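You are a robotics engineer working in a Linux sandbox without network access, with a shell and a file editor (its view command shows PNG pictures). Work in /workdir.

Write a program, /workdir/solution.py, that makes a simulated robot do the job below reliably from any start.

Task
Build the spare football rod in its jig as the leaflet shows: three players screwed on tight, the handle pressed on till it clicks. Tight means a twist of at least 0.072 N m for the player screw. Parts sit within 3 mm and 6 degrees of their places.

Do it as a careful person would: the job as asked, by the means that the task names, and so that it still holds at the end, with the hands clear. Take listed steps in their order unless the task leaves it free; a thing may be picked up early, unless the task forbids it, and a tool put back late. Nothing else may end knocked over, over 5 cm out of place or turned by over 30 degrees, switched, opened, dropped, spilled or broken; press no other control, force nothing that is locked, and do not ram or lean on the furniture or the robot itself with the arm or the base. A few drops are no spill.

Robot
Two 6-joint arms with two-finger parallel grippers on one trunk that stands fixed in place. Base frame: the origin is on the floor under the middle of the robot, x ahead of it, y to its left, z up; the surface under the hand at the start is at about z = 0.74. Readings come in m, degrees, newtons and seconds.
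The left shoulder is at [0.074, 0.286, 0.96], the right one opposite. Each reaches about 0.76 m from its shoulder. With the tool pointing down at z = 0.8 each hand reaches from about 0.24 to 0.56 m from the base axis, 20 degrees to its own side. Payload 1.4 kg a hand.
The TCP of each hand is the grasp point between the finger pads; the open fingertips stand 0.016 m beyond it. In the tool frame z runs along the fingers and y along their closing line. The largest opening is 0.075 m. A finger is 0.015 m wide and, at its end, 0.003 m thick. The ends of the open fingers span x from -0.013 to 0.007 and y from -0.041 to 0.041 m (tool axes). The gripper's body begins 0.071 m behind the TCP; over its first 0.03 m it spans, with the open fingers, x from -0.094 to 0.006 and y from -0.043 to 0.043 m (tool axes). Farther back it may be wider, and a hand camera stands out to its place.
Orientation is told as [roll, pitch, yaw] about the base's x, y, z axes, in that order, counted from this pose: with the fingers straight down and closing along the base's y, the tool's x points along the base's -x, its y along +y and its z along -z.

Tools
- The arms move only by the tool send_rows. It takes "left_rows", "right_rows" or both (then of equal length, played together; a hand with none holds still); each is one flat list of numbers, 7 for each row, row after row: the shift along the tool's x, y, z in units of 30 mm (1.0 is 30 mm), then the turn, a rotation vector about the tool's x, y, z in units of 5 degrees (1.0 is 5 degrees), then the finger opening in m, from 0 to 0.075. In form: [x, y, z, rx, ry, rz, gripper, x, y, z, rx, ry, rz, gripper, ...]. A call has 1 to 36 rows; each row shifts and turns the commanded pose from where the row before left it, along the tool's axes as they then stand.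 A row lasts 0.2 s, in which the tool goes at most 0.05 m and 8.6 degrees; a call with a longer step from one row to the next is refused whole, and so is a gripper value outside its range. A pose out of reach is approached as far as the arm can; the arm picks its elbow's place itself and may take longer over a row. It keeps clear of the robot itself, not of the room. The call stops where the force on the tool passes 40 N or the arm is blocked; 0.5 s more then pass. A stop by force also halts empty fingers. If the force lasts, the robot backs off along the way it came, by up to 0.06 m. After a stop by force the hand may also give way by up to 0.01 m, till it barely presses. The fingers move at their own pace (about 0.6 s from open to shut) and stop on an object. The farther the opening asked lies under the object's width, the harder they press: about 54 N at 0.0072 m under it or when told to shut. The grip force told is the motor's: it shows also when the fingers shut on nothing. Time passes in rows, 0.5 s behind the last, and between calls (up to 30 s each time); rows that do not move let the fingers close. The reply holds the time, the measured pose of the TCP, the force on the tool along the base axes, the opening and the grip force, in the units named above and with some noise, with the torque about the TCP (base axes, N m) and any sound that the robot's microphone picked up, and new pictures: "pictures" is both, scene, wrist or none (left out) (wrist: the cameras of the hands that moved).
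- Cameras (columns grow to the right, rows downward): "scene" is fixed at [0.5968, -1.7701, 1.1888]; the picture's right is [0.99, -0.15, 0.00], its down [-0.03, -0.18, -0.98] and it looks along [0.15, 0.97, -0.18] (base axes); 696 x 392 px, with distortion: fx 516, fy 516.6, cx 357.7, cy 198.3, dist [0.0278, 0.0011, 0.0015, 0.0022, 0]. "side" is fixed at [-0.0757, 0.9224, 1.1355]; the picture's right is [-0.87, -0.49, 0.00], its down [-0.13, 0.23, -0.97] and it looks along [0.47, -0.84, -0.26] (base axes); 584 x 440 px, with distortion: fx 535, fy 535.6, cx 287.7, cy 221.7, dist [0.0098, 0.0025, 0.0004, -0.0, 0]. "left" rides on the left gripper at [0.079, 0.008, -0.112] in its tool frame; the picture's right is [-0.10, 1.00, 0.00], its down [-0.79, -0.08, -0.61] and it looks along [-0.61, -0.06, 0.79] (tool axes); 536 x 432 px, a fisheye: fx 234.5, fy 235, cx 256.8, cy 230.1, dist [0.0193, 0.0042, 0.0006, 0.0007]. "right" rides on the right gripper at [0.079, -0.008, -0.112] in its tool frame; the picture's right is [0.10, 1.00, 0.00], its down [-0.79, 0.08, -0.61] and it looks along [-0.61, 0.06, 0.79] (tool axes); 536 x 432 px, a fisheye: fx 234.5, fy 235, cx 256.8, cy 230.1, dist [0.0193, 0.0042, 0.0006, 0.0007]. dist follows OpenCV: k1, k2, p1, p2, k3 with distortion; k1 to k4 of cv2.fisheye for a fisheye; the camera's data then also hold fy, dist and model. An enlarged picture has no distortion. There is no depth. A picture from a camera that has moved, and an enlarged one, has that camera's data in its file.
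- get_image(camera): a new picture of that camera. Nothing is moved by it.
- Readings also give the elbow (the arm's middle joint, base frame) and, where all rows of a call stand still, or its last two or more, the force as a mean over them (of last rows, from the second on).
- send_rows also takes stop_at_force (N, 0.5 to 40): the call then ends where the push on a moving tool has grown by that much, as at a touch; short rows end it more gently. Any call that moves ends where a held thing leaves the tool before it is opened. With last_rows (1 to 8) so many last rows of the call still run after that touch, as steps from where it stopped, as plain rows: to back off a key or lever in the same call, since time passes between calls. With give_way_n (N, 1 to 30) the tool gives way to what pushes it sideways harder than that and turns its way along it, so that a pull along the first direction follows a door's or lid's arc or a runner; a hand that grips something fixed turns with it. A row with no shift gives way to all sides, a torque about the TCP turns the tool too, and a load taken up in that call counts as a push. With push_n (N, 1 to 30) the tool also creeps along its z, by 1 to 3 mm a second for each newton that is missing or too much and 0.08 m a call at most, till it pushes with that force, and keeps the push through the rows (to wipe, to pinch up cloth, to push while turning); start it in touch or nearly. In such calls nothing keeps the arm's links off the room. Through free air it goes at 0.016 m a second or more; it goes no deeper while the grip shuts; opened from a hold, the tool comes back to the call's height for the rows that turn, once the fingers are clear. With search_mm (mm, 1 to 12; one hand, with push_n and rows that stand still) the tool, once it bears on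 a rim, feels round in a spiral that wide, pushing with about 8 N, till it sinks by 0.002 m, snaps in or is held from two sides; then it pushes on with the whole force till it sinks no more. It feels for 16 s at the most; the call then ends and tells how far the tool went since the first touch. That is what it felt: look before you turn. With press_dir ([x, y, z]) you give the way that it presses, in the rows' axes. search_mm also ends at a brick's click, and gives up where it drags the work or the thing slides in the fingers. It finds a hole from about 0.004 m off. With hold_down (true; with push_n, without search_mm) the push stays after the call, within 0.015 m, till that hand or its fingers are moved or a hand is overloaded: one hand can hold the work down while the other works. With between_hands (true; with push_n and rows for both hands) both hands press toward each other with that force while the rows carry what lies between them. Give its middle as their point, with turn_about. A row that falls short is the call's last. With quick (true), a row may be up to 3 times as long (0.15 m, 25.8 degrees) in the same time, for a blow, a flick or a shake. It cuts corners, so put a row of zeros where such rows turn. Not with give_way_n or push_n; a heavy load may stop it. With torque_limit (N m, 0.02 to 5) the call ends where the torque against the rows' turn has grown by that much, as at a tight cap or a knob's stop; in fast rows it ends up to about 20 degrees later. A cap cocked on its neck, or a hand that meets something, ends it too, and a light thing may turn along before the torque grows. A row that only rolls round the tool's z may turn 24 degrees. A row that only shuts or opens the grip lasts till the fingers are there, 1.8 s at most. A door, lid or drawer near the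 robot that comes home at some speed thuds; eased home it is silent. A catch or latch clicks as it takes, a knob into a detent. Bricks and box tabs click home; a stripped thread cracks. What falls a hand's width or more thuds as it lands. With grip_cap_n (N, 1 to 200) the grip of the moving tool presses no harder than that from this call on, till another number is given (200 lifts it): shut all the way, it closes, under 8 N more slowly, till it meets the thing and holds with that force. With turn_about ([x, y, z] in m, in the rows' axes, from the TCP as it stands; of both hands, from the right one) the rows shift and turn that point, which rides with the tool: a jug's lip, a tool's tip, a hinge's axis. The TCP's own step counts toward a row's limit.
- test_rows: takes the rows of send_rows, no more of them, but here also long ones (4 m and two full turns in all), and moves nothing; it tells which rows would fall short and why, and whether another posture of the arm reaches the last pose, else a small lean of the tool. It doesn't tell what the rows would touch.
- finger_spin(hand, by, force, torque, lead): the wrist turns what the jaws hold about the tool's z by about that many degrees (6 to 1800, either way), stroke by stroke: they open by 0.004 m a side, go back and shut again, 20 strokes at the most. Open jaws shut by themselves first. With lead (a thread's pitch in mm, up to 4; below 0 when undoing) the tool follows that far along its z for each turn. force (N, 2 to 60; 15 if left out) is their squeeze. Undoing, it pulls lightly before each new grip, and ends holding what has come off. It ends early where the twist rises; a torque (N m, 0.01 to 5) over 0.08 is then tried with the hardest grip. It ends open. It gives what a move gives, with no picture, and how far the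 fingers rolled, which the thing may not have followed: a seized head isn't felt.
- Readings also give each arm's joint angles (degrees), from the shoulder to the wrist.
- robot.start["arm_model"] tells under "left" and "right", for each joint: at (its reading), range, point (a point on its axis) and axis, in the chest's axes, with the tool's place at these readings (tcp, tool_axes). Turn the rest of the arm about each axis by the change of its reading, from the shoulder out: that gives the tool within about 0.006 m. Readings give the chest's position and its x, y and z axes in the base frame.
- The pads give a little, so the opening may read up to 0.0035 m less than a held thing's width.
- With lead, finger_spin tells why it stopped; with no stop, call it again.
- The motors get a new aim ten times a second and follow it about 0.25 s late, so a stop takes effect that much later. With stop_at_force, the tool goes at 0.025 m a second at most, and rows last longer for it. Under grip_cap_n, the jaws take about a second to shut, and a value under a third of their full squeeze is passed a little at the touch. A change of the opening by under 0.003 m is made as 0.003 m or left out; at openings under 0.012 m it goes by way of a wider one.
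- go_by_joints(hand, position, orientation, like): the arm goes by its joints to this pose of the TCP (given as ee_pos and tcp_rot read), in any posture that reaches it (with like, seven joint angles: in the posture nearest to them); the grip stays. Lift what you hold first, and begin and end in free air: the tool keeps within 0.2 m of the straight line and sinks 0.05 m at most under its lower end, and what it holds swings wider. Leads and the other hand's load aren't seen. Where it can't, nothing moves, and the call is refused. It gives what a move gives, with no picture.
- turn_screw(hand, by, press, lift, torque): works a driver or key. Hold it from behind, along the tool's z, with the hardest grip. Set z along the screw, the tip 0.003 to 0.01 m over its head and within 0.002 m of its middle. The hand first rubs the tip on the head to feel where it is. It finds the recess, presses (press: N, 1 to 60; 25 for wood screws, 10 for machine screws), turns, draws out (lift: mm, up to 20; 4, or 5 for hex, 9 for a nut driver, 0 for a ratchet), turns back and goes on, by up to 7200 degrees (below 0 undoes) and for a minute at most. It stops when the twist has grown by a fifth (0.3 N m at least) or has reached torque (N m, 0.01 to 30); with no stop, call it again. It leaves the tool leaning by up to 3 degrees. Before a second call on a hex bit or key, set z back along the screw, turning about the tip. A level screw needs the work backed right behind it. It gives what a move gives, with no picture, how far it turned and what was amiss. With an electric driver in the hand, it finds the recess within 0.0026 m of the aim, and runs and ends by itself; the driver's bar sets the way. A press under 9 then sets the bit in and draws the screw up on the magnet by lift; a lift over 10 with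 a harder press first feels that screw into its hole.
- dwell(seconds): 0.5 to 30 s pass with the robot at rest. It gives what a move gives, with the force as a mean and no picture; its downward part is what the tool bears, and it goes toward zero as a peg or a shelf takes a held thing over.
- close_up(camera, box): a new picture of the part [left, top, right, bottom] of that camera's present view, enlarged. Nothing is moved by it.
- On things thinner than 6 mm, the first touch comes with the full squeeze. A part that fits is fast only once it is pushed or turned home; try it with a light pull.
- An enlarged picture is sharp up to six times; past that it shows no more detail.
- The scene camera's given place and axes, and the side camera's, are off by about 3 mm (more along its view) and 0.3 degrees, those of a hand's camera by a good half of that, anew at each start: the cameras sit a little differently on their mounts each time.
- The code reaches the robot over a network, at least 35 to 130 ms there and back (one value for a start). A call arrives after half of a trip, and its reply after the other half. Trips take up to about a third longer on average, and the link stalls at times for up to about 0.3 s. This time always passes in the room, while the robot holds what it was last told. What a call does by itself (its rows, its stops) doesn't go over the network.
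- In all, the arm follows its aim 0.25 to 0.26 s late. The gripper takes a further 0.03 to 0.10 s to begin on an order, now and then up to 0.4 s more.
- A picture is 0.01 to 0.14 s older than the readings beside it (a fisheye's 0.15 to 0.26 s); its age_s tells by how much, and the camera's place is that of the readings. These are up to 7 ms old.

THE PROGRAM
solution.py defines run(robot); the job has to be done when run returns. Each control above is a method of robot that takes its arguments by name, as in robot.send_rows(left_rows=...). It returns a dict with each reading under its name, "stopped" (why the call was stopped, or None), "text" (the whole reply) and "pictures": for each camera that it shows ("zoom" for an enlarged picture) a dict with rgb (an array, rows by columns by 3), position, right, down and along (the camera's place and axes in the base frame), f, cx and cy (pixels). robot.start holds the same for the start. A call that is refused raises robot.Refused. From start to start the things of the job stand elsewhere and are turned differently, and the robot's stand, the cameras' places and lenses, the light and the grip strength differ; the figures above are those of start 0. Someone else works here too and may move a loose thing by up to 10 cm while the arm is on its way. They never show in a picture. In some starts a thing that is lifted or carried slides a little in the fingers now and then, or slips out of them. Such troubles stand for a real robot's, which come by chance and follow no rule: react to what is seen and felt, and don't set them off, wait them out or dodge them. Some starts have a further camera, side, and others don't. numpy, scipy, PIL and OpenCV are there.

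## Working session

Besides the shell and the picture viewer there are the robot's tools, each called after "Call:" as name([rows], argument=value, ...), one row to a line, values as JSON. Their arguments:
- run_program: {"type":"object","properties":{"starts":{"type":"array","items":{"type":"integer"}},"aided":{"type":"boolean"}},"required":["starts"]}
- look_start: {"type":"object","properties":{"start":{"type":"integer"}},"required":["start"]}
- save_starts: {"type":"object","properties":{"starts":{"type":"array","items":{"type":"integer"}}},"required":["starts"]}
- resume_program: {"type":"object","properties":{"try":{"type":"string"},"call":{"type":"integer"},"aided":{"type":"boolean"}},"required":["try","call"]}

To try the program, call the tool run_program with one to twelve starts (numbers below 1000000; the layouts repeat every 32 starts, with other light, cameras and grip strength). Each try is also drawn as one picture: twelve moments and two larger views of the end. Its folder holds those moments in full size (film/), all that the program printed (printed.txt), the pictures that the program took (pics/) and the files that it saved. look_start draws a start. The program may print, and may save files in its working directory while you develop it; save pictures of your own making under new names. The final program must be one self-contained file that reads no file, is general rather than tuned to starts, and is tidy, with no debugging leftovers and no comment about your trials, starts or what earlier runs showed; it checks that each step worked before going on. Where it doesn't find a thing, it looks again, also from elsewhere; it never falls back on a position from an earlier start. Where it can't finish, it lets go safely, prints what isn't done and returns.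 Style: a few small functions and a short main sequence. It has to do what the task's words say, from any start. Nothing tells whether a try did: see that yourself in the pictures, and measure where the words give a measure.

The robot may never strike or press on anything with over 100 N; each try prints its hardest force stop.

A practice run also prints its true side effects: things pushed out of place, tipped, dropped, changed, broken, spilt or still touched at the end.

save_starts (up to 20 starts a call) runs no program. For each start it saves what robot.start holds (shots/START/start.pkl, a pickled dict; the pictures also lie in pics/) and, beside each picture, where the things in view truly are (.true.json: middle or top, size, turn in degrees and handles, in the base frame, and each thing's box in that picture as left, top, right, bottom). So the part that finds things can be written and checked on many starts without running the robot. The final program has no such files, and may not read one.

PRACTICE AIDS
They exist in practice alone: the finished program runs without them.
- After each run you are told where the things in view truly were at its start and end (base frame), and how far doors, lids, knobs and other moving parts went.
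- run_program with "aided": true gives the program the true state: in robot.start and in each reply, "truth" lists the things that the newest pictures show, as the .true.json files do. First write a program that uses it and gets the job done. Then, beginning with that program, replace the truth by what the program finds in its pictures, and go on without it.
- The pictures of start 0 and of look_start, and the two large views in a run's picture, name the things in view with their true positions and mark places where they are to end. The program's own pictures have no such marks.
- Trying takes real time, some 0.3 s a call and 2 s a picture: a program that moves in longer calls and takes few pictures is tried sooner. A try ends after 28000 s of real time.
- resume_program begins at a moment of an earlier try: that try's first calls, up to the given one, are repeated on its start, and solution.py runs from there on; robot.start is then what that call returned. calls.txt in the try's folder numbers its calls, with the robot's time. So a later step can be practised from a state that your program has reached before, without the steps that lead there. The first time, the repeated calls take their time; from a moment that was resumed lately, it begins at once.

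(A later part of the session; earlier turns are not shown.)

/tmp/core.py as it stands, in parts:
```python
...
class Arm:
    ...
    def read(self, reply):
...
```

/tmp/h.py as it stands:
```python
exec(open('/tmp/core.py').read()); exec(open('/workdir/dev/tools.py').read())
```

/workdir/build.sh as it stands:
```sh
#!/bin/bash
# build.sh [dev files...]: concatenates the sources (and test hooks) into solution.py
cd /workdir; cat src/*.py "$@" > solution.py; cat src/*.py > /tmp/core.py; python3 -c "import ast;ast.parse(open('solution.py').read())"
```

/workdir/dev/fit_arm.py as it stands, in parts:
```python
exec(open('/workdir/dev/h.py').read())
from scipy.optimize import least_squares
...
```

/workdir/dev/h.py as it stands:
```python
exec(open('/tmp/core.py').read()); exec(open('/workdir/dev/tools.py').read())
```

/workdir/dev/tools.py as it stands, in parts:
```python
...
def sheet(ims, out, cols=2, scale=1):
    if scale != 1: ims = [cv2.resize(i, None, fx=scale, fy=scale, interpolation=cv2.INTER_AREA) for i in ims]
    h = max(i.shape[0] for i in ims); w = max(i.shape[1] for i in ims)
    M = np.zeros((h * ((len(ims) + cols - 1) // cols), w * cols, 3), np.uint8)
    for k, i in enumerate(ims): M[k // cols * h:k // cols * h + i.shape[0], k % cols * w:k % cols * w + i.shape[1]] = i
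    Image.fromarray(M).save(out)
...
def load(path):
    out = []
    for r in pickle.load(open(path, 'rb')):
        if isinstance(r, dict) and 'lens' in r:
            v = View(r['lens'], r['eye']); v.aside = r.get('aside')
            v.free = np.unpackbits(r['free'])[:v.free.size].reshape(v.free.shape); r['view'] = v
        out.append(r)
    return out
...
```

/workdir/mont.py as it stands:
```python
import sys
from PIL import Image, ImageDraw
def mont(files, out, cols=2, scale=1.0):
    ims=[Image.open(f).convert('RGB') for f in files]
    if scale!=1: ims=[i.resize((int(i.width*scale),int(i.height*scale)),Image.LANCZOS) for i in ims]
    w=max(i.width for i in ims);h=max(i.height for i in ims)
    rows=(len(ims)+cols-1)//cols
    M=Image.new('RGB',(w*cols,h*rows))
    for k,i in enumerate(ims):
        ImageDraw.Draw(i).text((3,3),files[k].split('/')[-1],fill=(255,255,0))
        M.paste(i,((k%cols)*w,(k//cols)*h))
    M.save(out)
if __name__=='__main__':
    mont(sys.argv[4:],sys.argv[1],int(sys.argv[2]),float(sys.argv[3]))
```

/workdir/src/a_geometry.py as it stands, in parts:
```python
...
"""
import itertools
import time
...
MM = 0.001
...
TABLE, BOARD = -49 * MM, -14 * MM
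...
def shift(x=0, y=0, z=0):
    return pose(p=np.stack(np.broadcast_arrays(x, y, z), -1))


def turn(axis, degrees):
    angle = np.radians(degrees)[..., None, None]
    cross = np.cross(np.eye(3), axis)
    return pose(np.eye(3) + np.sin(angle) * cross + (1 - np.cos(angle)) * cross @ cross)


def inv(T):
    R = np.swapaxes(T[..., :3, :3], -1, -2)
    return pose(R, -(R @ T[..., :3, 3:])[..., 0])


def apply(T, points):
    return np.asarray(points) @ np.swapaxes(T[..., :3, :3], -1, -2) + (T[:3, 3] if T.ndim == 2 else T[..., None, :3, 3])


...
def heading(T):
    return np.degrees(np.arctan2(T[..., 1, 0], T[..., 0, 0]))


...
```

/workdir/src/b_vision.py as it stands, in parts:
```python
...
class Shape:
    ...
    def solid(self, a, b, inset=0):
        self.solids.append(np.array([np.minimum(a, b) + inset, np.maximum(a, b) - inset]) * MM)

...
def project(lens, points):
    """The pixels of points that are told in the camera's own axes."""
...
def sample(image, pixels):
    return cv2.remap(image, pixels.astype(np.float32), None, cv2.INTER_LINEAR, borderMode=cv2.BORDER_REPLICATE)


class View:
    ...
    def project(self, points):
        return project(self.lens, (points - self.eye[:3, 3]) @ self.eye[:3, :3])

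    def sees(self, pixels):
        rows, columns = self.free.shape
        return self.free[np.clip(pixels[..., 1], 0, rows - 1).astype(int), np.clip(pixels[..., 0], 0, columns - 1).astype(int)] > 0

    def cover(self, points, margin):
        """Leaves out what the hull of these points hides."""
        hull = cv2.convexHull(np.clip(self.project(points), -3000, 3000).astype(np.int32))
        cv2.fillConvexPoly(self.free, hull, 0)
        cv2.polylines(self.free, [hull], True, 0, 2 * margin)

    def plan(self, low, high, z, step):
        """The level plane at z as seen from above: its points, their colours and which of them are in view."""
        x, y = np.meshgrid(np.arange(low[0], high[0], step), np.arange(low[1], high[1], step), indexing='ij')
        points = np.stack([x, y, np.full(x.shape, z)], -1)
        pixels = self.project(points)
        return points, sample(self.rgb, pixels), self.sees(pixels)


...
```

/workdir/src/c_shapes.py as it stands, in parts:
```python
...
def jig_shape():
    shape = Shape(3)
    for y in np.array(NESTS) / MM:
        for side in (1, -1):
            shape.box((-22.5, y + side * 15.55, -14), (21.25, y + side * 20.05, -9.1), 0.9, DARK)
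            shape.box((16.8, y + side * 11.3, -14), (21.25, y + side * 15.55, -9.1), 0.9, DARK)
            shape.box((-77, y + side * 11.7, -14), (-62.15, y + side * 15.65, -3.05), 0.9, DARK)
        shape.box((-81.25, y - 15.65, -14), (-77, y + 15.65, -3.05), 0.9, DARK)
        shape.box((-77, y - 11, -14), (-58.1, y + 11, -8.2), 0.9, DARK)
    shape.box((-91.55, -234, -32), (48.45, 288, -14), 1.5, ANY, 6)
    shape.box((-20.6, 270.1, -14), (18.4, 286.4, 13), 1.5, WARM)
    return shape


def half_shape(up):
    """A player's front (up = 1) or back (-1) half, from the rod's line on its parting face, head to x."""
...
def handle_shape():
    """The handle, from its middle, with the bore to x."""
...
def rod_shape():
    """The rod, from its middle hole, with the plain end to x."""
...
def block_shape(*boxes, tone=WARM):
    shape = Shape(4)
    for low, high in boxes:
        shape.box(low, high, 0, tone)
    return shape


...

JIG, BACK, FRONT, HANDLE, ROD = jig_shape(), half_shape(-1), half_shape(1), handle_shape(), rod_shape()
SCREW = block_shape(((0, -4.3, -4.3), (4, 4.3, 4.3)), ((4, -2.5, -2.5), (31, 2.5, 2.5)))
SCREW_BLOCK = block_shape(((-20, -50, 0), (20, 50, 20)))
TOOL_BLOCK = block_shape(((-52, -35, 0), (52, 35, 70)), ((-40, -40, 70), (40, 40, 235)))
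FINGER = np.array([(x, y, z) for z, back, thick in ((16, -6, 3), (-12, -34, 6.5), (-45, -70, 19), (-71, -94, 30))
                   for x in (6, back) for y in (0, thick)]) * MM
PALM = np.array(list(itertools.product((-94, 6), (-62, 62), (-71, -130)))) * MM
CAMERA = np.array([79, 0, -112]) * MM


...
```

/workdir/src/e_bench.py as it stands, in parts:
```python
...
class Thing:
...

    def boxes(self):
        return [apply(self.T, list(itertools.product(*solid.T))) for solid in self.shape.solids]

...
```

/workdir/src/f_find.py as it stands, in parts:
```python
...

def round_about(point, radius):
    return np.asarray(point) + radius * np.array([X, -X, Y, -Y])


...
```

View /tmp/a.png

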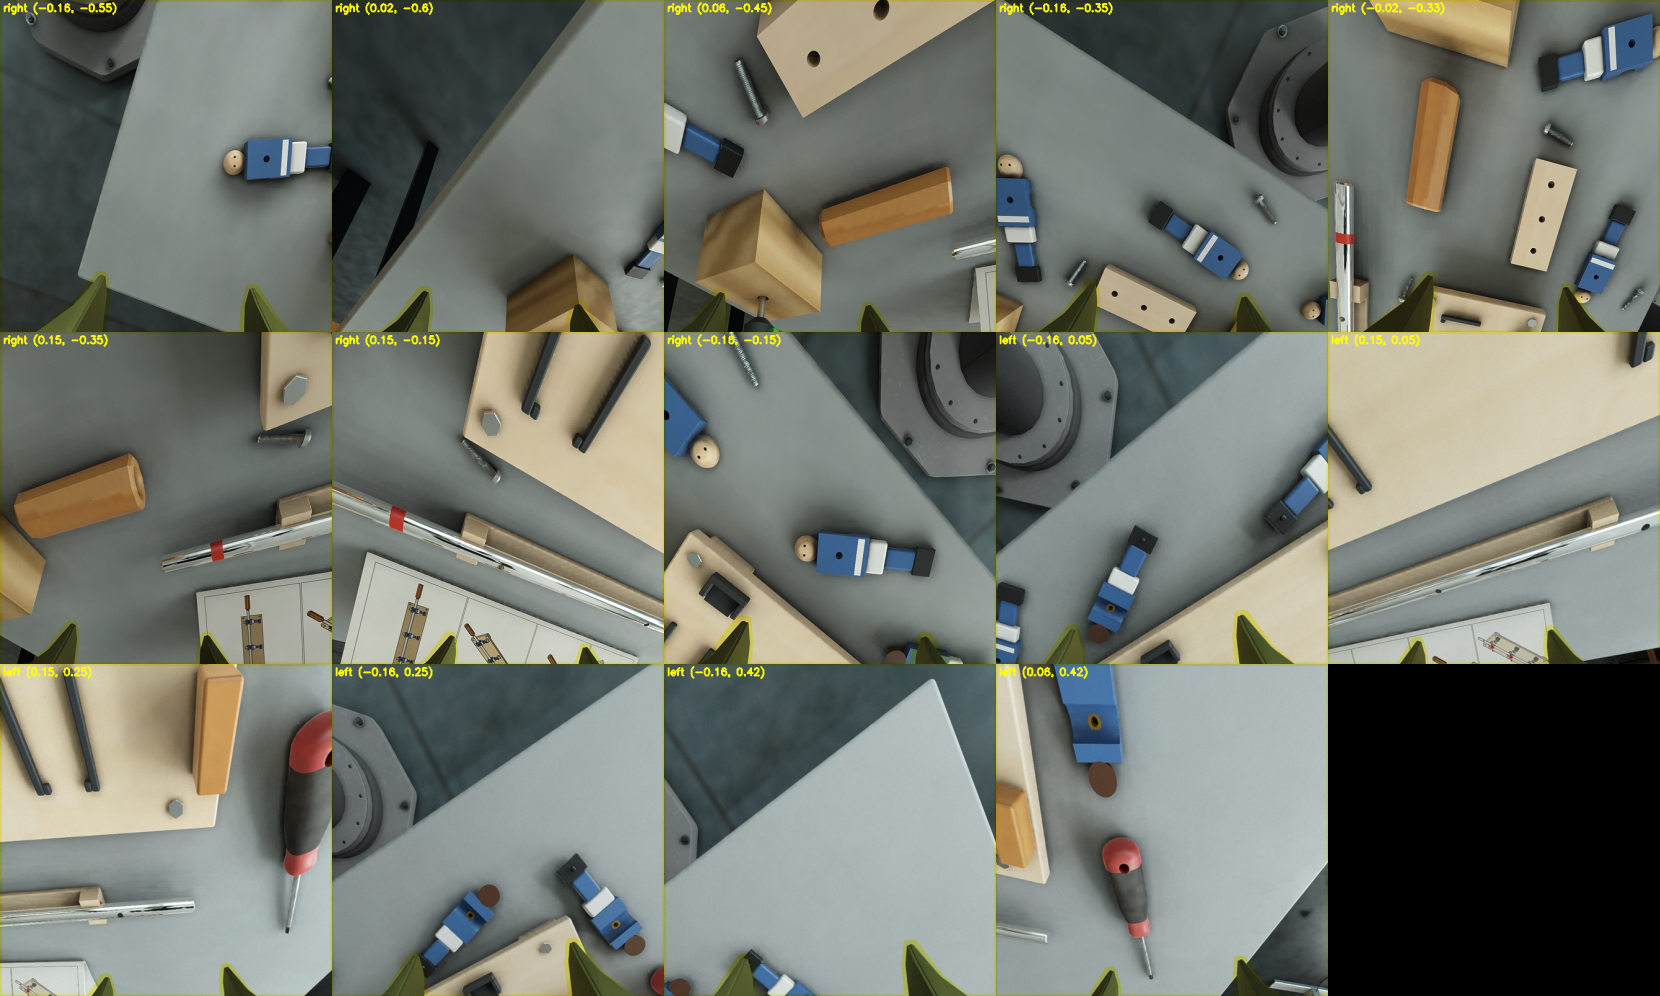

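View /tmp/b.png

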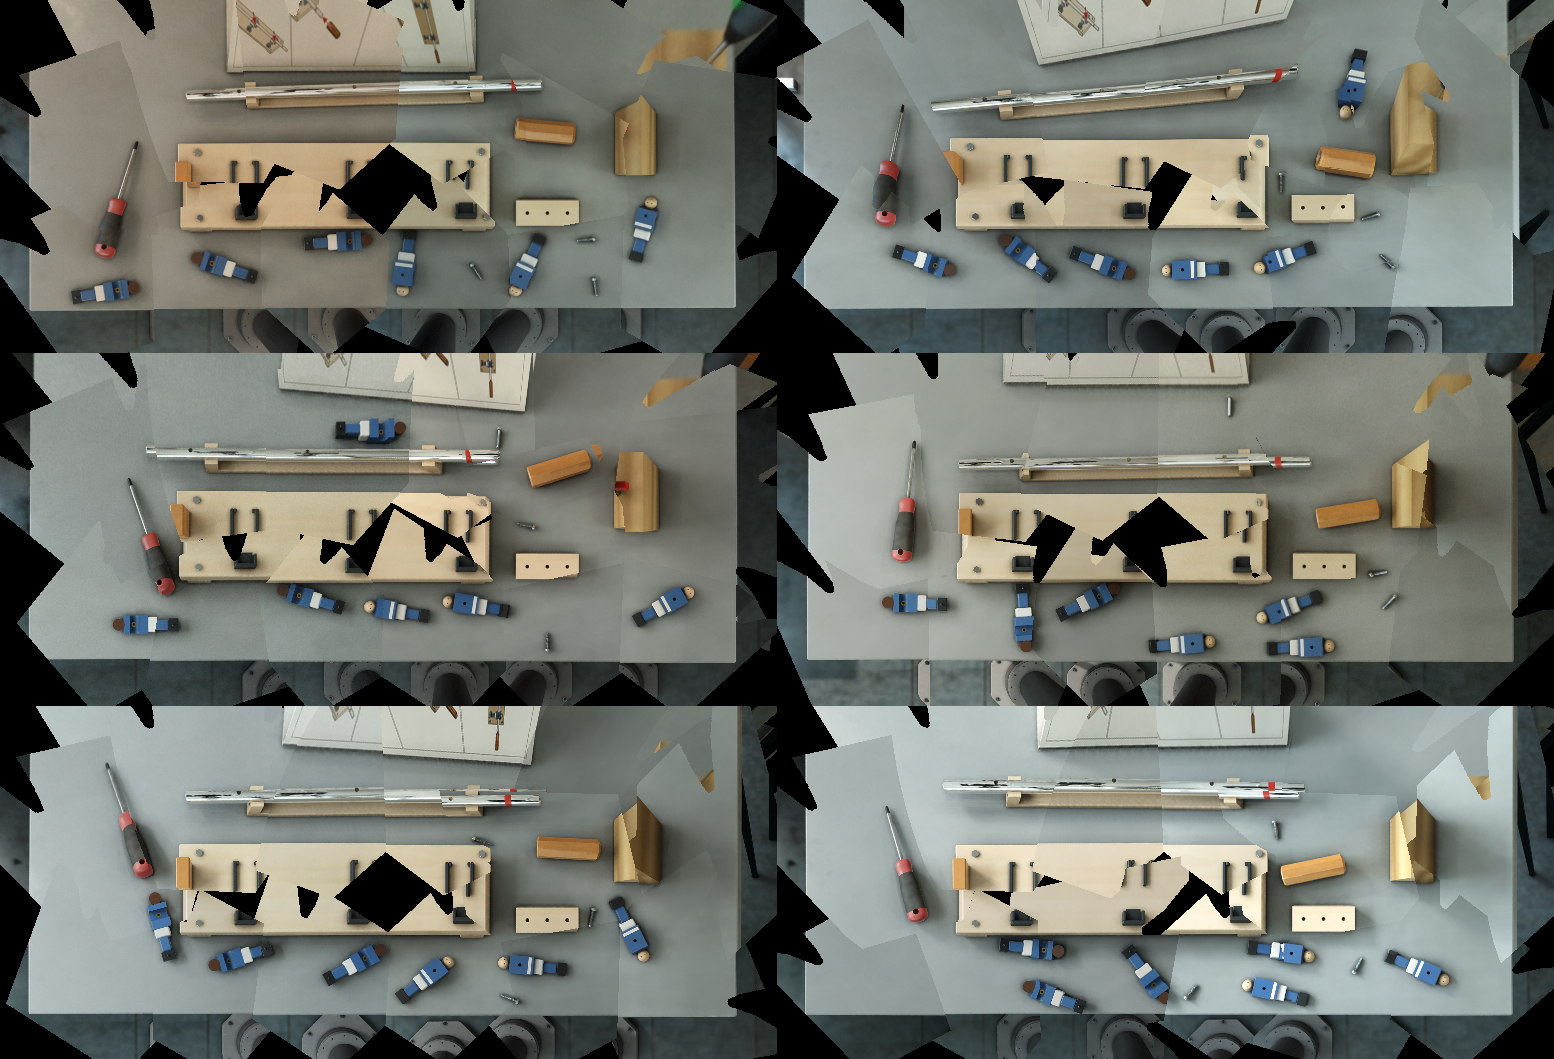

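```bash
cd /workdir && ls runs runs/00[12]*/pics | head -60
```

```text
runs:
001_start0
003_start0
004_start1
005_start1
005_start2
006_start0
007_start0
008_start1
009_start1
010_start1
011_start1
012_start1
013_start1
013_start10
014_start10
014_start11
014_start3
014_start5
014_start7
014_start9

runs/001_start0/pics:
000_left.json
000_left.png
000_right.json
000_right.png
000_scene.json
000_scene.png
000_side.json
000_side.png
001_zoom.json
001_zoom.png
002_zoom.json
002_zoom.png
003_zoom.json
003_zoom.png
004_zoom.json
004_zoom.png
005_zoom.json
005_zoom.png
006_zoom.json
006_zoom.png
007_zoom.json
007_zoom.png
008_zoom.json
008_zoom.png
```

```bash
cd /workdir && python3 mont.py /tmp/a.png 4 0.7 runs/001_start0/pics/00[1-8]_zoom.png
```

```text
(no output)
```

View /tmp/a.png

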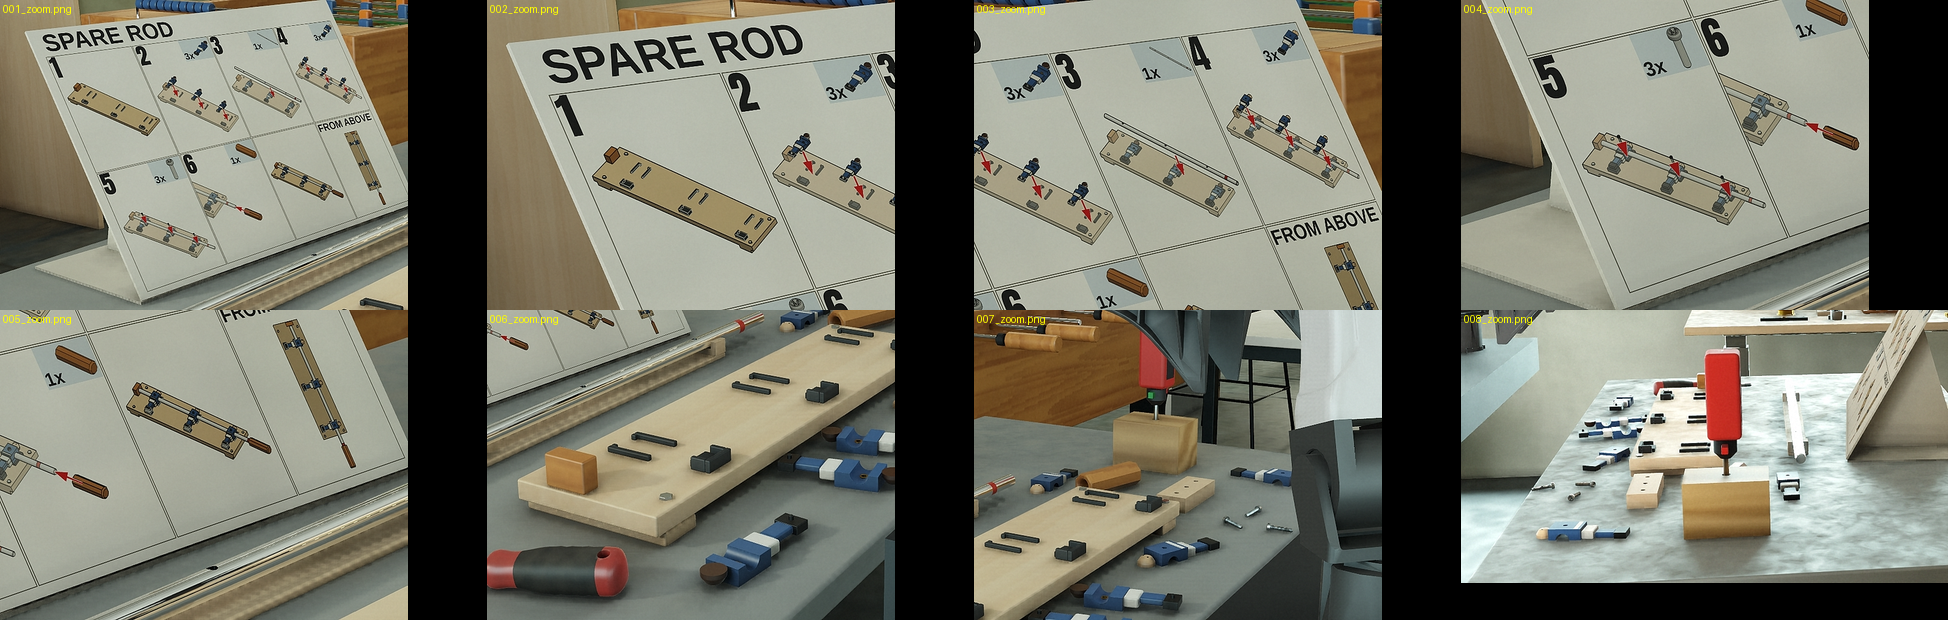

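```bash
cd /workdir
cat > /tmp/t.py <<'E'
exec(open('/workdir/dev/h.py').read())
def ramp(v, a, b): return np.clip((v - a) / (b - a), 0, 1)
def marks(view):
    log = np.log(cv2.GaussianBlur(view.rgb, (0, 0), 0.8) + 12)
    warm, green, light = log[..., 0] - log[..., 2], log[..., 1] - (log[..., 0] + log[..., 2]) / 2, log.mean(-1)
    grey = (np.abs(warm) < 0.22) & (np.abs(green) < 0.1) & (light > np.median(light) - 0.4)
    warm -= np.median(warm[grey]); green -= np.median(green[grey])
    rough = cv2.GaussianBlur(np.abs(light - cv2.GaussianBlur(light, (0, 0), 2)), (0, 0), 1.5)
    return warm, green, light-np.median(light[grey]), rough
ims=[]
for n,k in ((3,4),(11,4),(7,6),(10,13)):
    v=load(f'/workdir/runs/014_start{n}/log.pkl')[k]['view']
    w,g,l,r=marks(v)
    lut=lambda a:cv2.applyColorMap((np.clip(a,0,1)*255).astype(np.uint8),cv2.COLORMAP_JET)[...,::-1]
    ims+=[v.lens['rgb'],lut(w/1.5),lut(g/0.8+.75),lut(r/0.1)]
ims+=[np.repeat(np.repeat(lut(np.round(np.linspace(0,1,11),1)[None]),40,0),48,1)]
sheet(ims,'/tmp/a.png',4,0.6)
E
python3 /tmp/t.py
```

```text
(no output)
```

View /tmp/a.png

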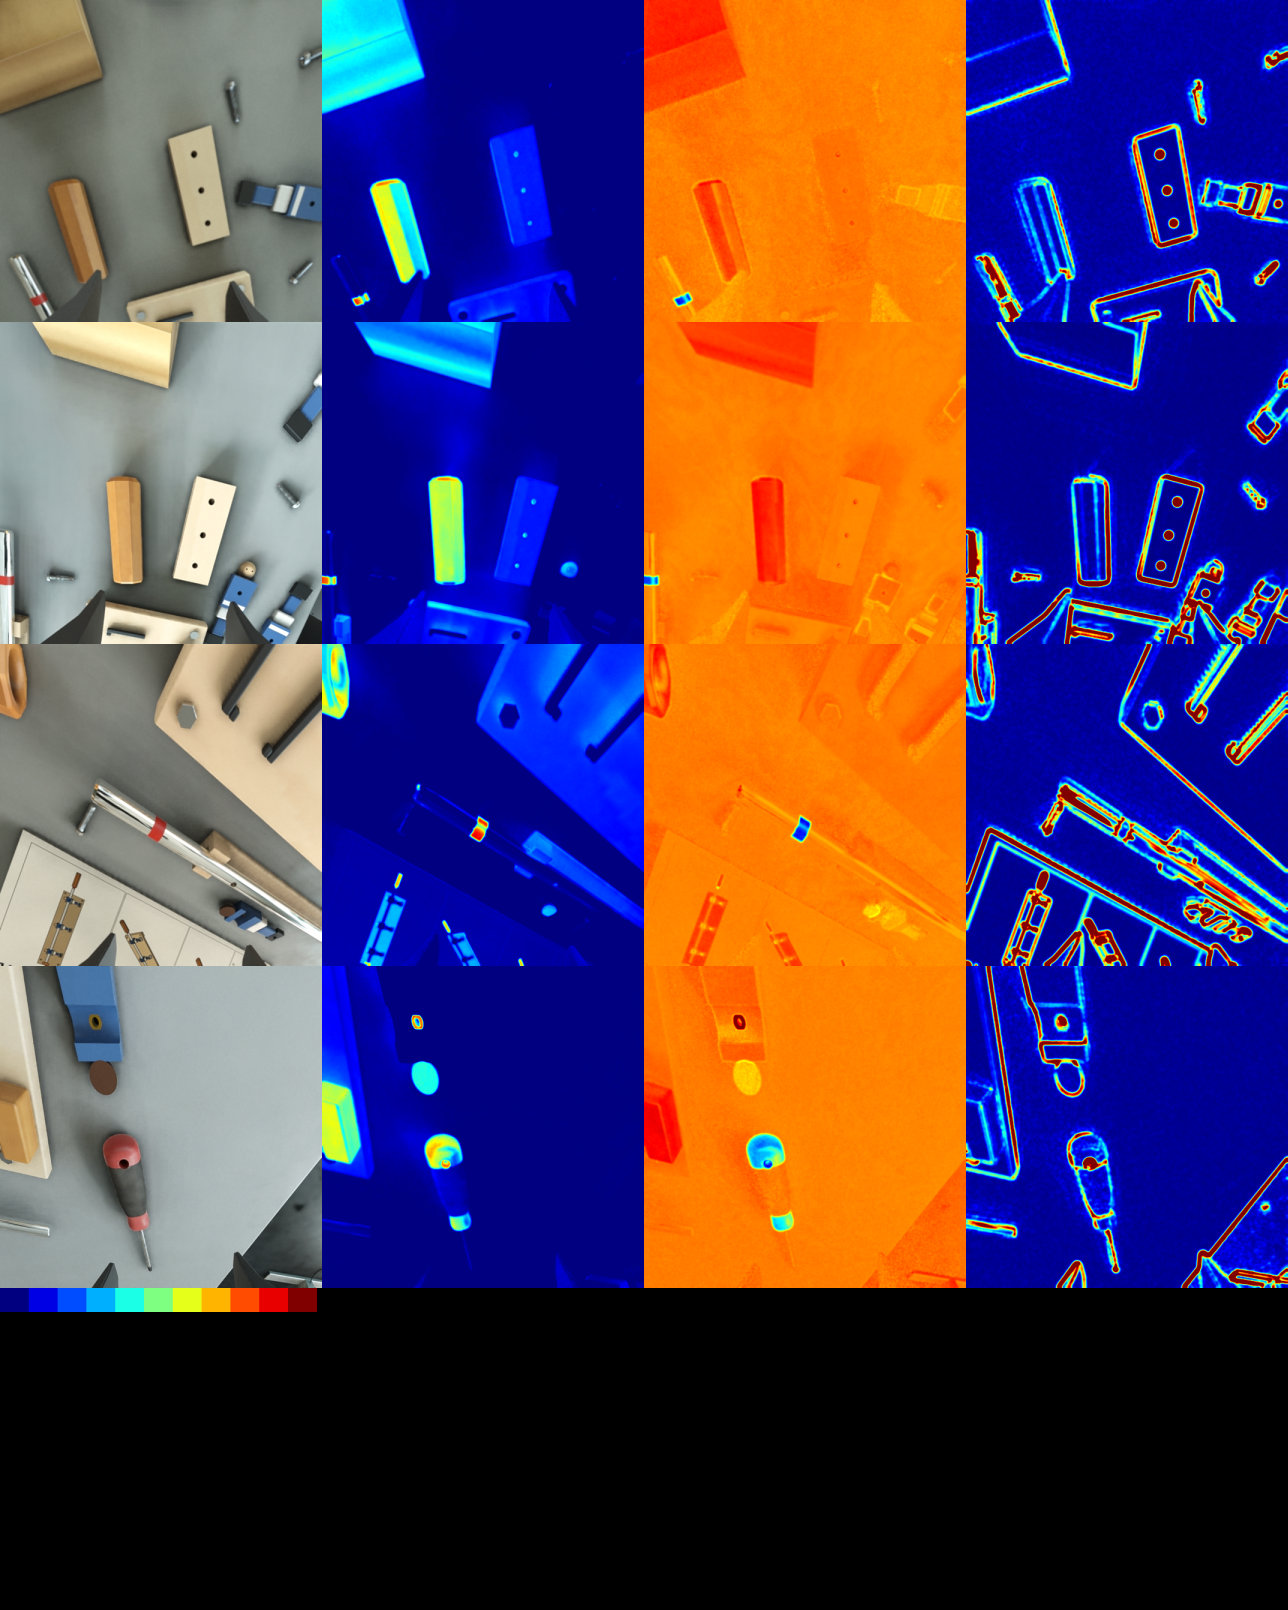

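```bash
cd /workdir && python3 - <<'E'
s=open('src/c_shapes.py').read()
a=s.index('JIG, BACK, FRONT'); b=s.index('FINGER = ')
s=s[:a]+'''JIG, BACK, FRONT, HANDLE, ROD = jig_shape(), half_shape(-1), half_shape(1), handle_shape(), rod_shape()
SCREW = block_shape(((0, -4.5, -4.5), (4, 4.5, 4.5)), ((4, -2.5, -2.5), (31, 2.5, 2.5)))
SCREW_BLOCK = block_shape(((-20, -50, -20), (20, 50, 0)))
TOOL_BLOCK = block_shape(((-52, -35, -70), (52, 35, 0)))
TOOL_BLOCK.solid((-30, -30, 0), (30, 30, 165))
SCREWDRIVER = block_shape(((-50, -17, -15), (55, 17, 17)), ((55, -5, -15), (158, 5, 4)))
ROD_REST = block_shape(((-230, -16, -22), (170, 16, -10)), ((-230, -16, -22), (-205, 16, 2)), ((145, -16, -22), (170, 16, 2)))
LEAFLET = block_shape(*(((20 * k, -260, 0), (200, 260, 35 * k + 25)) for k in range(8)))
'''+s[b:]
open('src/c_shapes.py','w').write(s)
s=open('src/f_find.py').read()
a=s.index('def round_about')
s=s[:a]+'''def ramp(value, low, high):
    return np.clip((value - low) / (high - low), 0, 1)


def marks(view):
    """How blue, wooden, orange, red, rough and light each pixel is."""
    log = np.log(cv2.GaussianBlur(view.rgb, (0, 0), 0.8) + 12)
    warm, green, light = log[..., 0] - log[..., 2], log[..., 1] - (log[..., 0] + log[..., 2]) / 2, log.mean(-1)
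    grey = (np.abs(warm) < 0.2) & (np.abs(green) < 0.1) & (light > np.median(light) - 0.4)
    warm, green, light = (value - np.median(value[grey]) for value in (warm, green, light))
    rough = cv2.GaussianBlur(np.abs(light - cv2.GaussianBlur(light, (0, 0), 2)), (0, 0), 1.5)
    red = ramp(-green, 0.15, 0.3)
    return dict(blue=ramp(-warm, 0.3, 0.55), wood=ramp(warm, 0.07, 0.16) * (1 - red), orange=ramp(warm, 0.45, 0.65) * (1 - red),
                red=red, rough=ramp(rough, 0.015, 0.06), light=ramp(light, -0.6, 0.2))


# For each kind: the height of its origin over the table, the heights at which it is sought, and the patches
# (mark, from x, to x, half width, weight) of its look from above; later patches are painted over earlier ones.
HALF_LOOK = [('blue', -85, 30, 24, -0.7), ('blue', -22, 17, 15, 1), ('blue', -61, -37, 8, 1)]
LOOKS = {
    BACK: (14, (11,), HALF_LOOK),
    FRONT: (0, (11,), HALF_LOOK),
    HANDLE: (15.5, (16,), [('orange', -62, 62, 27, -0.7), ('orange', -50, 50, 15, 1)]),
    SCREWDRIVER: (15, (18,), [('red', -60, 65, 24, -0.3), ('red', -48, -26, 15, 1), ('red', 34, 54, 10, 1)]),
    SCREW_BLOCK: (20, (20,), [('wood', -30, 30, 60, -0.7), ('wood', -20, 20, 50, 1)]),
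    TOOL_BLOCK: (70, (0, 70), [('wood', -62, 62, 45, -0.7), ('wood', -52, 52, 35, 1)]),
    ROD: (22, (22,), [('rough', -345, 285, 14, -0.5), ('rough', -330, 270, 8, 1), ('red', -292, -280, 8, 20)]),
    LEAFLET: (0, (2,), [('rough', -14, 0, 180, -0.5), ('rough', -2, 3, 180, 1)]),
    SCREW: (4.5, (3.5,), [('rough', -5, 36, 9, -0.5), ('rough', 0, 31, 3, 1), ('rough', -0.5, 5, 5, 1)]),
}


def plan_of(views, mark, low, high, heights, step, hidden):
    """The mean of a mark over the views, as seen from above; what the `hidden` things cover is left out."""
    x, y = np.meshgrid(np.arange(low[0], high[0], step), np.arange(low[1], high[1], step), indexing='ij')
    total, weight = np.zeros(x.shape), np.full(x.shape, 0.01)
    for view in views:
        view.marks = getattr(view, 'marks', None) or marks(view)
        bare = view.without(hidden)
        pixels = [view.project(np.stack([x, y, np.full(x.shape, TABLE + z * MM)], -1)) for z in heights]
        seen = np.all([bare.sees(p) for p in pixels], 0) / ((x - view.eye[0, 3]) ** 2 + (y - view.eye[1, 3]) ** 2 + 0.01) ** 2
        total += seen * np.min([sample(view.marks[mark], p) for p in pixels], 0)
        weight += seen
    return (total / weight).astype(np.float32), weight > 1


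def spot(views, shape, low, high, hidden=(), headings=range(0, 360, 8), step=1.5 * MM, count=1):
    """The likeliest places of a thing that lies on the table between two corners, with their scores (1 is a full match)."""
    origin, heights, patches = LOOKS[shape]
    corners = np.array([(x, y, 0) for _, a, b, w, _ in patches for x in (a, b) for y in (w, -w)]) * MM
    reach = np.ceil(np.abs(apply(turn(Z, list(headings)), corners)).max((0, 1))[:2] / step).astype(int)
    plans = {mark: plan_of(views, mark, low - reach * step, high + reach * step, heights, step, hidden)[0] for mark, *_ in patches}
    cells = np.stack(np.meshgrid(*(np.arange(-n, n + 1) * step / MM for n in reach), indexing='ij'), -1)
    best = way = -1.0
    for angle in headings:
        x, y = np.moveaxis(cells @ turn(Z, angle)[:2, :2], -1, 0)
        paint = {mark: np.zeros(x.shape, np.float32) for mark in plans}
        for mark, a, b, w, weight in patches:
            paint[mark] += (weight - paint[mark]) * np.clip(0.5 + np.minimum(np.minimum(x - a, b - x), w - np.abs(y)) * MM / step, 0, 1)
        score = sum(cv2.matchTemplate(plans[mark], paint[mark], cv2.TM_CCORR) for mark in plans) / sum(p[p > 0].sum() for p in paint.values())
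        way, best = np.where(score > best, angle, way), np.maximum(score, best)
    found = []
    for _ in range(count):
        cell = np.unravel_index(best.argmax(), best.shape)
        found.append((best[cell], shift(*(low + np.array(cell) * step), TABLE + origin * MM) @ turn(Z, way[cell])))
        footprint = (apply(found[-1][1], corners)[:, 1::-1] - low[::-1]) / step
        cv2.fillConvexPoly(best, cv2.convexHull(footprint.astype(np.int32)), -1)
    return found


'''+s[a:]
open('src/f_find.py','w').write(s)
s=open('src/b_vision.py').read()
s=s.replace('''    def plan(self, low''','''    def without(self, things):
        """A copy that also leaves out what these things cover."""
        view = copy.copy(self)
        view.free = self.free.copy()
        for box in (box for thing in things for box in thing.boxes(2.5 * MM)):
            if (apply(inv(self.eye), box)[:, 2] > 0).any():
                view.cover(box, 1)
        return view

    def plan(self, low''')
open('src/b_vision.py','w').write(s)
s=open('src/e_bench.py').read()
s=s.replace('''    def boxes(self):
        return [apply(self.T, list(itertools.product(*solid.T))) for solid in self.shape.solids]''','''    def boxes(self, margin=0):
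        return [apply(self.T, list(itertools.product(*(solid + [[-margin], [margin]]).T))) for solid in self.shape.solids]''')
open('src/e_bench.py','w').write(s)
s=open('src/a_geometry.py').read()
s=s.replace("import itertools","import copy\nimport itertools")
open('src/a_geometry.py','w').write(s)
E
cat >> dev/tools.py <<'E'
def truths(L):
    """name -> list of (xy in jig frame, yaw)"""
    th = {}
    for r in L:
        for t in (r.get('truth') or []):
            if 'size' in t: th[(t['name'], tuple(t['centre']))] = t
    o = np.array([t['centre'] for t in th.values() if t['name'] == 'screw block'][0][:2]) + (.055, .33)
    out = {}
    for t in th.values(): out.setdefault(t['name'], []).append((np.array(t['centre'][:2]) - o, t['yaw']))
    return out
E
cat > /tmp/t.py <<'E'
exec(open('/workdir/dev/h.py').read())
lo,hi=np.array([-.225,-.64]),np.array([.26,.54])
for n in (3,5,7,9,10,11):
    L=load(f'/workdir/runs/014_start{n}/log.pkl'); V=[r['view'] for r in L]; tr=truths(L)
    known=[Thing(JIG,np.eye(4))]; t0=time.time(); print('start',n)
    for shape,names,cx,count,kw in ((BACK,('player back half','player front half'),-20,6,{}),(HANDLE,('rod handle',),0,1,{}),(SCREWDRIVER,('cross screwdriver',),52,1,{}),
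         (TOOL_BLOCK,('tool block',),0,1,{}),(SCREW_BLOCK,('screw block',),0,1,{}),(ROD,('drilled steel rod',),-30,1,dict(headings=np.arange(78,102,.5))),
         (LEAFLET,(),0,1,dict(headings=np.arange(-16,17,1))),(SCREW,('player screw',),15,3,dict(step=MM))):
        l=np.array([.16,-.15]) if shape is LEAFLET else lo; h=np.array([.3,.15]) if shape is LEAFLET else hi
        F=spot(V,shape,l,h,known,count=count+1,**kw); out=[]
        for k,(s,T) in enumerate(F):
            c=apply(T,[(cx*MM,0,0)])[0,:2]; C=[x for nm in names for x in tr.get(nm,[])]
            if C and k<count:
                p,yaw=min(C,key=lambda x:np.linalg.norm(x[0]-c)); out.append('%.2f(%d,%d,%d)'%(s,*((c-p)*1000).round(),(heading(T)-yaw+180)%360-180))
            else: out.append('|%.2f@%d,%d,%d'%(s,*(c*1000),heading(T)))
            if k<count:
                known.append(Thing(shape,T))
                if shape is ROD: known.append(Thing(ROD_REST,T))
        print('  ',(names or ['leaflet'])[0][-8:],*out)
    print(time.time()-t0)
E
./build.sh && python3 /tmp/t.py
```

```text
start 3
   ack half 0.87(-10,2,91) 0.86(-7,-1,90) 0.86(-5,-2,89) 0.77(-6,-1,90) 0.75(-6,-3,87) 0.75(-6,-1,85) |0.18@-90,-100,-8
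   d handle 0.75(-1,-2,-1) |0.42@54,-503,0
   ewdriver 0.70(-13,2,1) |0.43@-49,308,-87
   ol block 0.87(-1,-1,0) |0.40@-58,-322,104
   ew block 0.81(-4,-3,-94) |0.60@258,-124,-80
   teel rod 0.63(-5,6,0) |0.49@160,-15,86
   leaflet |0.77@178,34,0 |0.51@181,37,0
   er screw 0.74(-5,-1,75) 0.72(-6,1,73) 0.71(-6,-1,-69) |0.65@-12,288,0
12.866464614868164
start 5
   ack half 0.90(-5,0,89) 0.86(-6,1,93) 0.83(-6,3,86) 0.78(-6,-1,86) 0.76(-5,-1,93) 0.73(-5,0,90) |0.18@-158,-170,-87
   d handle 0.70(-5,-1,178) |0.40@17,-487,104
   ewdriver 0.76(-7,6,1) |0.52@86,364,-23
   ol block 0.84(0,0,-176) |0.43@40,-434,-87
   ew block 0.80(-5,-1,-86) |0.59@46,-71,-168
   teel rod 0.64(2,4,0) |0.40@118,21,98
   leaflet |0.82@220,-23,10 |0.62@242,-137,11
   er screw 0.70(-48,556,110) 0.69(-81,44,152) 0.69(-4,0,-72) |0.68@-71,297,0
13.809303522109985
start 7
   ack half 0.86(-3,2,88) 0.86(-6,2,89) 0.83(-6,3,90) 0.82(-6,2,89) 0.76(-8,-2,87) 0.66(-5,-4,84) |0.25@175,-25,-72
   d handle 0.79(-5,-3,1) |0.59@48,-508,0
   ewdriver 0.81(-4,-4,-4) |0.52@-189,310,-176
   ol block 0.81(-6,-4,0) |0.41@49,-532,176
   ew block 0.81(-7,-1,90) |0.55@97,-22,8
   teel rod 0.61(-5,6,0) |0.40@122,56,87
   leaflet |0.79@215,-115,-5 |0.69@223,-60,-6
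   er screw 0.87(-7,1,69) 0.64(-23,535,-165) 0.63(-6,1,73) |0.59@59,376,16
12.959975957870483
start 9
   ack half 0.87(-7,2,90) 0.86(-6,0,90) 0.85(-3,1,89) 0.80(-8,2,87) 0.80(-6,0,90) 0.76(-6,-1,91) |0.18@-200,-29,96
   d handle 0.88(-4,-2,0) |0.52@46,-509,0
   ewdriver 0.64(-4,-3,-2) |0.39@118,350,-15
   ol block 0.81(0,-6,-176) |0.48@39,-440,-87
   ew block 0.76(-5,-4,-94) |0.61@-31,-259,-87
   teel rod 0.62(-6,7,0) |0.40@85,-3,95
   leaflet |0.72@245,-20,0 |0.56@248,37,-1
   er screw 0.73(16,145,-175) 0.70(-7,-2,-71) 0.67(-451,407,69) |0.64@-65,-275,0
12.972153663635254
start 10
   ack half 0.88(-6,0,87) 0.88(-5,2,91) 0.83(-5,-2,87) 0.77(-8,3,95) 0.74(-8,-1,86) 0.72(-9,-1,92) |0.17@-200,-78,128
   d handle 0.83(-7,-1,-179) |0.51@45,-515,0
   ewdriver 0.73(-3,-5,-4) |0.51@54,432,64
   ol block 0.87(-4,-6,-176) |0.44@42,-440,80
   ew block 0.83(-8,-1,90) |0.58@112,131,-176
   teel rod 0.65(-8,6,0) |0.42@139,-12,87
   leaflet |0.71@214,-118,-5 |0.62@217,-110,-5
   er screw 0.74(-9,-2,-76) 0.70(-8,1,65) 0.70(114,638,17) |0.65@-235,-20,-136
13.269498109817505
start 11
   ack half 0.86(-5,2,90) 0.85(-5,0,89) 0.84(-7,1,92) 0.81(-6,1,92) 0.81(-7,0,92) 0.75(-5,0,93) |0.17@-181,122,40
   d handle 0.88(-4,0,-2) |0.47@46,-511,0
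   ewdriver 0.68(-7,2,0) |0.42@-137,318,-152
   ol block 0.91(-4,-4,176) |0.37@-55,-320,-80
   ew block 0.82(-5,-1,90) |0.57@124,-148,-8
   teel rod 0.67(-8,7,0) |0.39@122,14,94
   leaflet |0.72@229,-47,1 |0.58@232,-43,1
   er screw 0.79(-7,3,68) 0.76(-8,0,66) 0.67(-43,217,-163) |0.63@-224,117,-87
13.310502052307129
```

```bash
cd /workdir && python3 - <<'E'
s=open('src/f_find.py').read()
s=s.replace("""    red = ramp(-green, 0.15, 0.3)
""","""    red, steel = ramp(-green, 0.15, 0.3), 1 - cv2.dilate(ramp(np.abs(cv2.GaussianBlur(warm, (0, 0), 3)), 0.13, 0.2), np.ones((9, 9)))
""").replace("light=ramp(light, -0.6, 0.2))","steel=ramp(rough, 0.015, 0.06) * steel, light=ramp(light, -0.6, 0.2))")
s=s.replace("[('rough', -5, 36, 9, -0.5), ('rough', 0, 31, 3, 1), ('rough', -0.5, 5, 5, 1)]","[('steel', -6, 37, 10, -0.4), ('rough', -14, -4, 5, -1), ('rough', 35, 45, 5, -1), ('steel', 0, 31, 3.5, 1), ('steel', -0.5, 5, 5.5, 1)]")
open('src/f_find.py','w').write(s)
s=open('src/c_shapes.py').read()
s=s.replace("    shape.box((-91.55, -234","    for y in (-222, 246):\n        shape.solid((-93, y, -49), (50, y + 32, -32))\n    shape.box((-91.55, -234")
open('src/c_shapes.py','w').write(s)
s=open('dev/tools.py').read().replace("+ (.055, .33)","+ (.061, .33)")
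open('dev/tools.py','w').write(s)
s=open('/tmp/t.py').read()
s=s.replace("print('  ',(names","if shape is SCREW: print('  ',(names").replace("    print(time.time()-t0)","""    a,_=plan_of(V,'steel',lo,hi,(3.5,),1.5*MM,known[:-3]); im=np.repeat((a*255).astype(np.uint8)[...,None],3,2)
    for s,T in F:
        p=(apply(T,[(0,0,0),(.031,0,0)])[:,1::-1]-lo[::-1])/.0015; cv2.circle(im,tuple(map(int,p.mean(0))),20,(0,255,0)); cv2.circle(im,tuple(map(int,p[0])),2,(255,0,0),-1)
    ims.append(im[::-1,::-1])
sheet(ims,'/tmp/a.png',2)""").replace("lo,hi=np.array([-.225,-.64]),np.array([.26,.54])","ims=[];lo,hi=np.array([-.222,-.63]),np.array([.25,.53])")
open('/tmp/t.py','w').write(s)
E
./build.sh && python3 /tmp/t.py
```

```text
start 3
   er screw 0.80(1,-1,75) 0.78(0,-2,-69) 0.77(0,1,73) |0.44@-236,-348,168
start 5
   er screw 0.72(2,0,-72) 0.71(4,2,-66) 0.69(3,0,-65) |0.61@-233,-280,144
start 7
   er screw 0.86(-1,1,69) 0.64(0,-1,73) 0.51(-13,507,83) |0.51@157,-248,168
start 9
   er screw 0.73(-1,-2,-71) 0.57(1,-1,-71) 0.52(-86,-108,21) |0.51@208,-171,-8
start 10
   er screw 0.76(-3,-2,-76) 0.70(-2,1,65) 0.67(-2,-1,-71) |0.52@192,417,-160
start 11
   er screw 0.84(-2,0,66) 0.77(-1,3,68) 0.70(2,0,-65) |0.46@-235,69,152
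```

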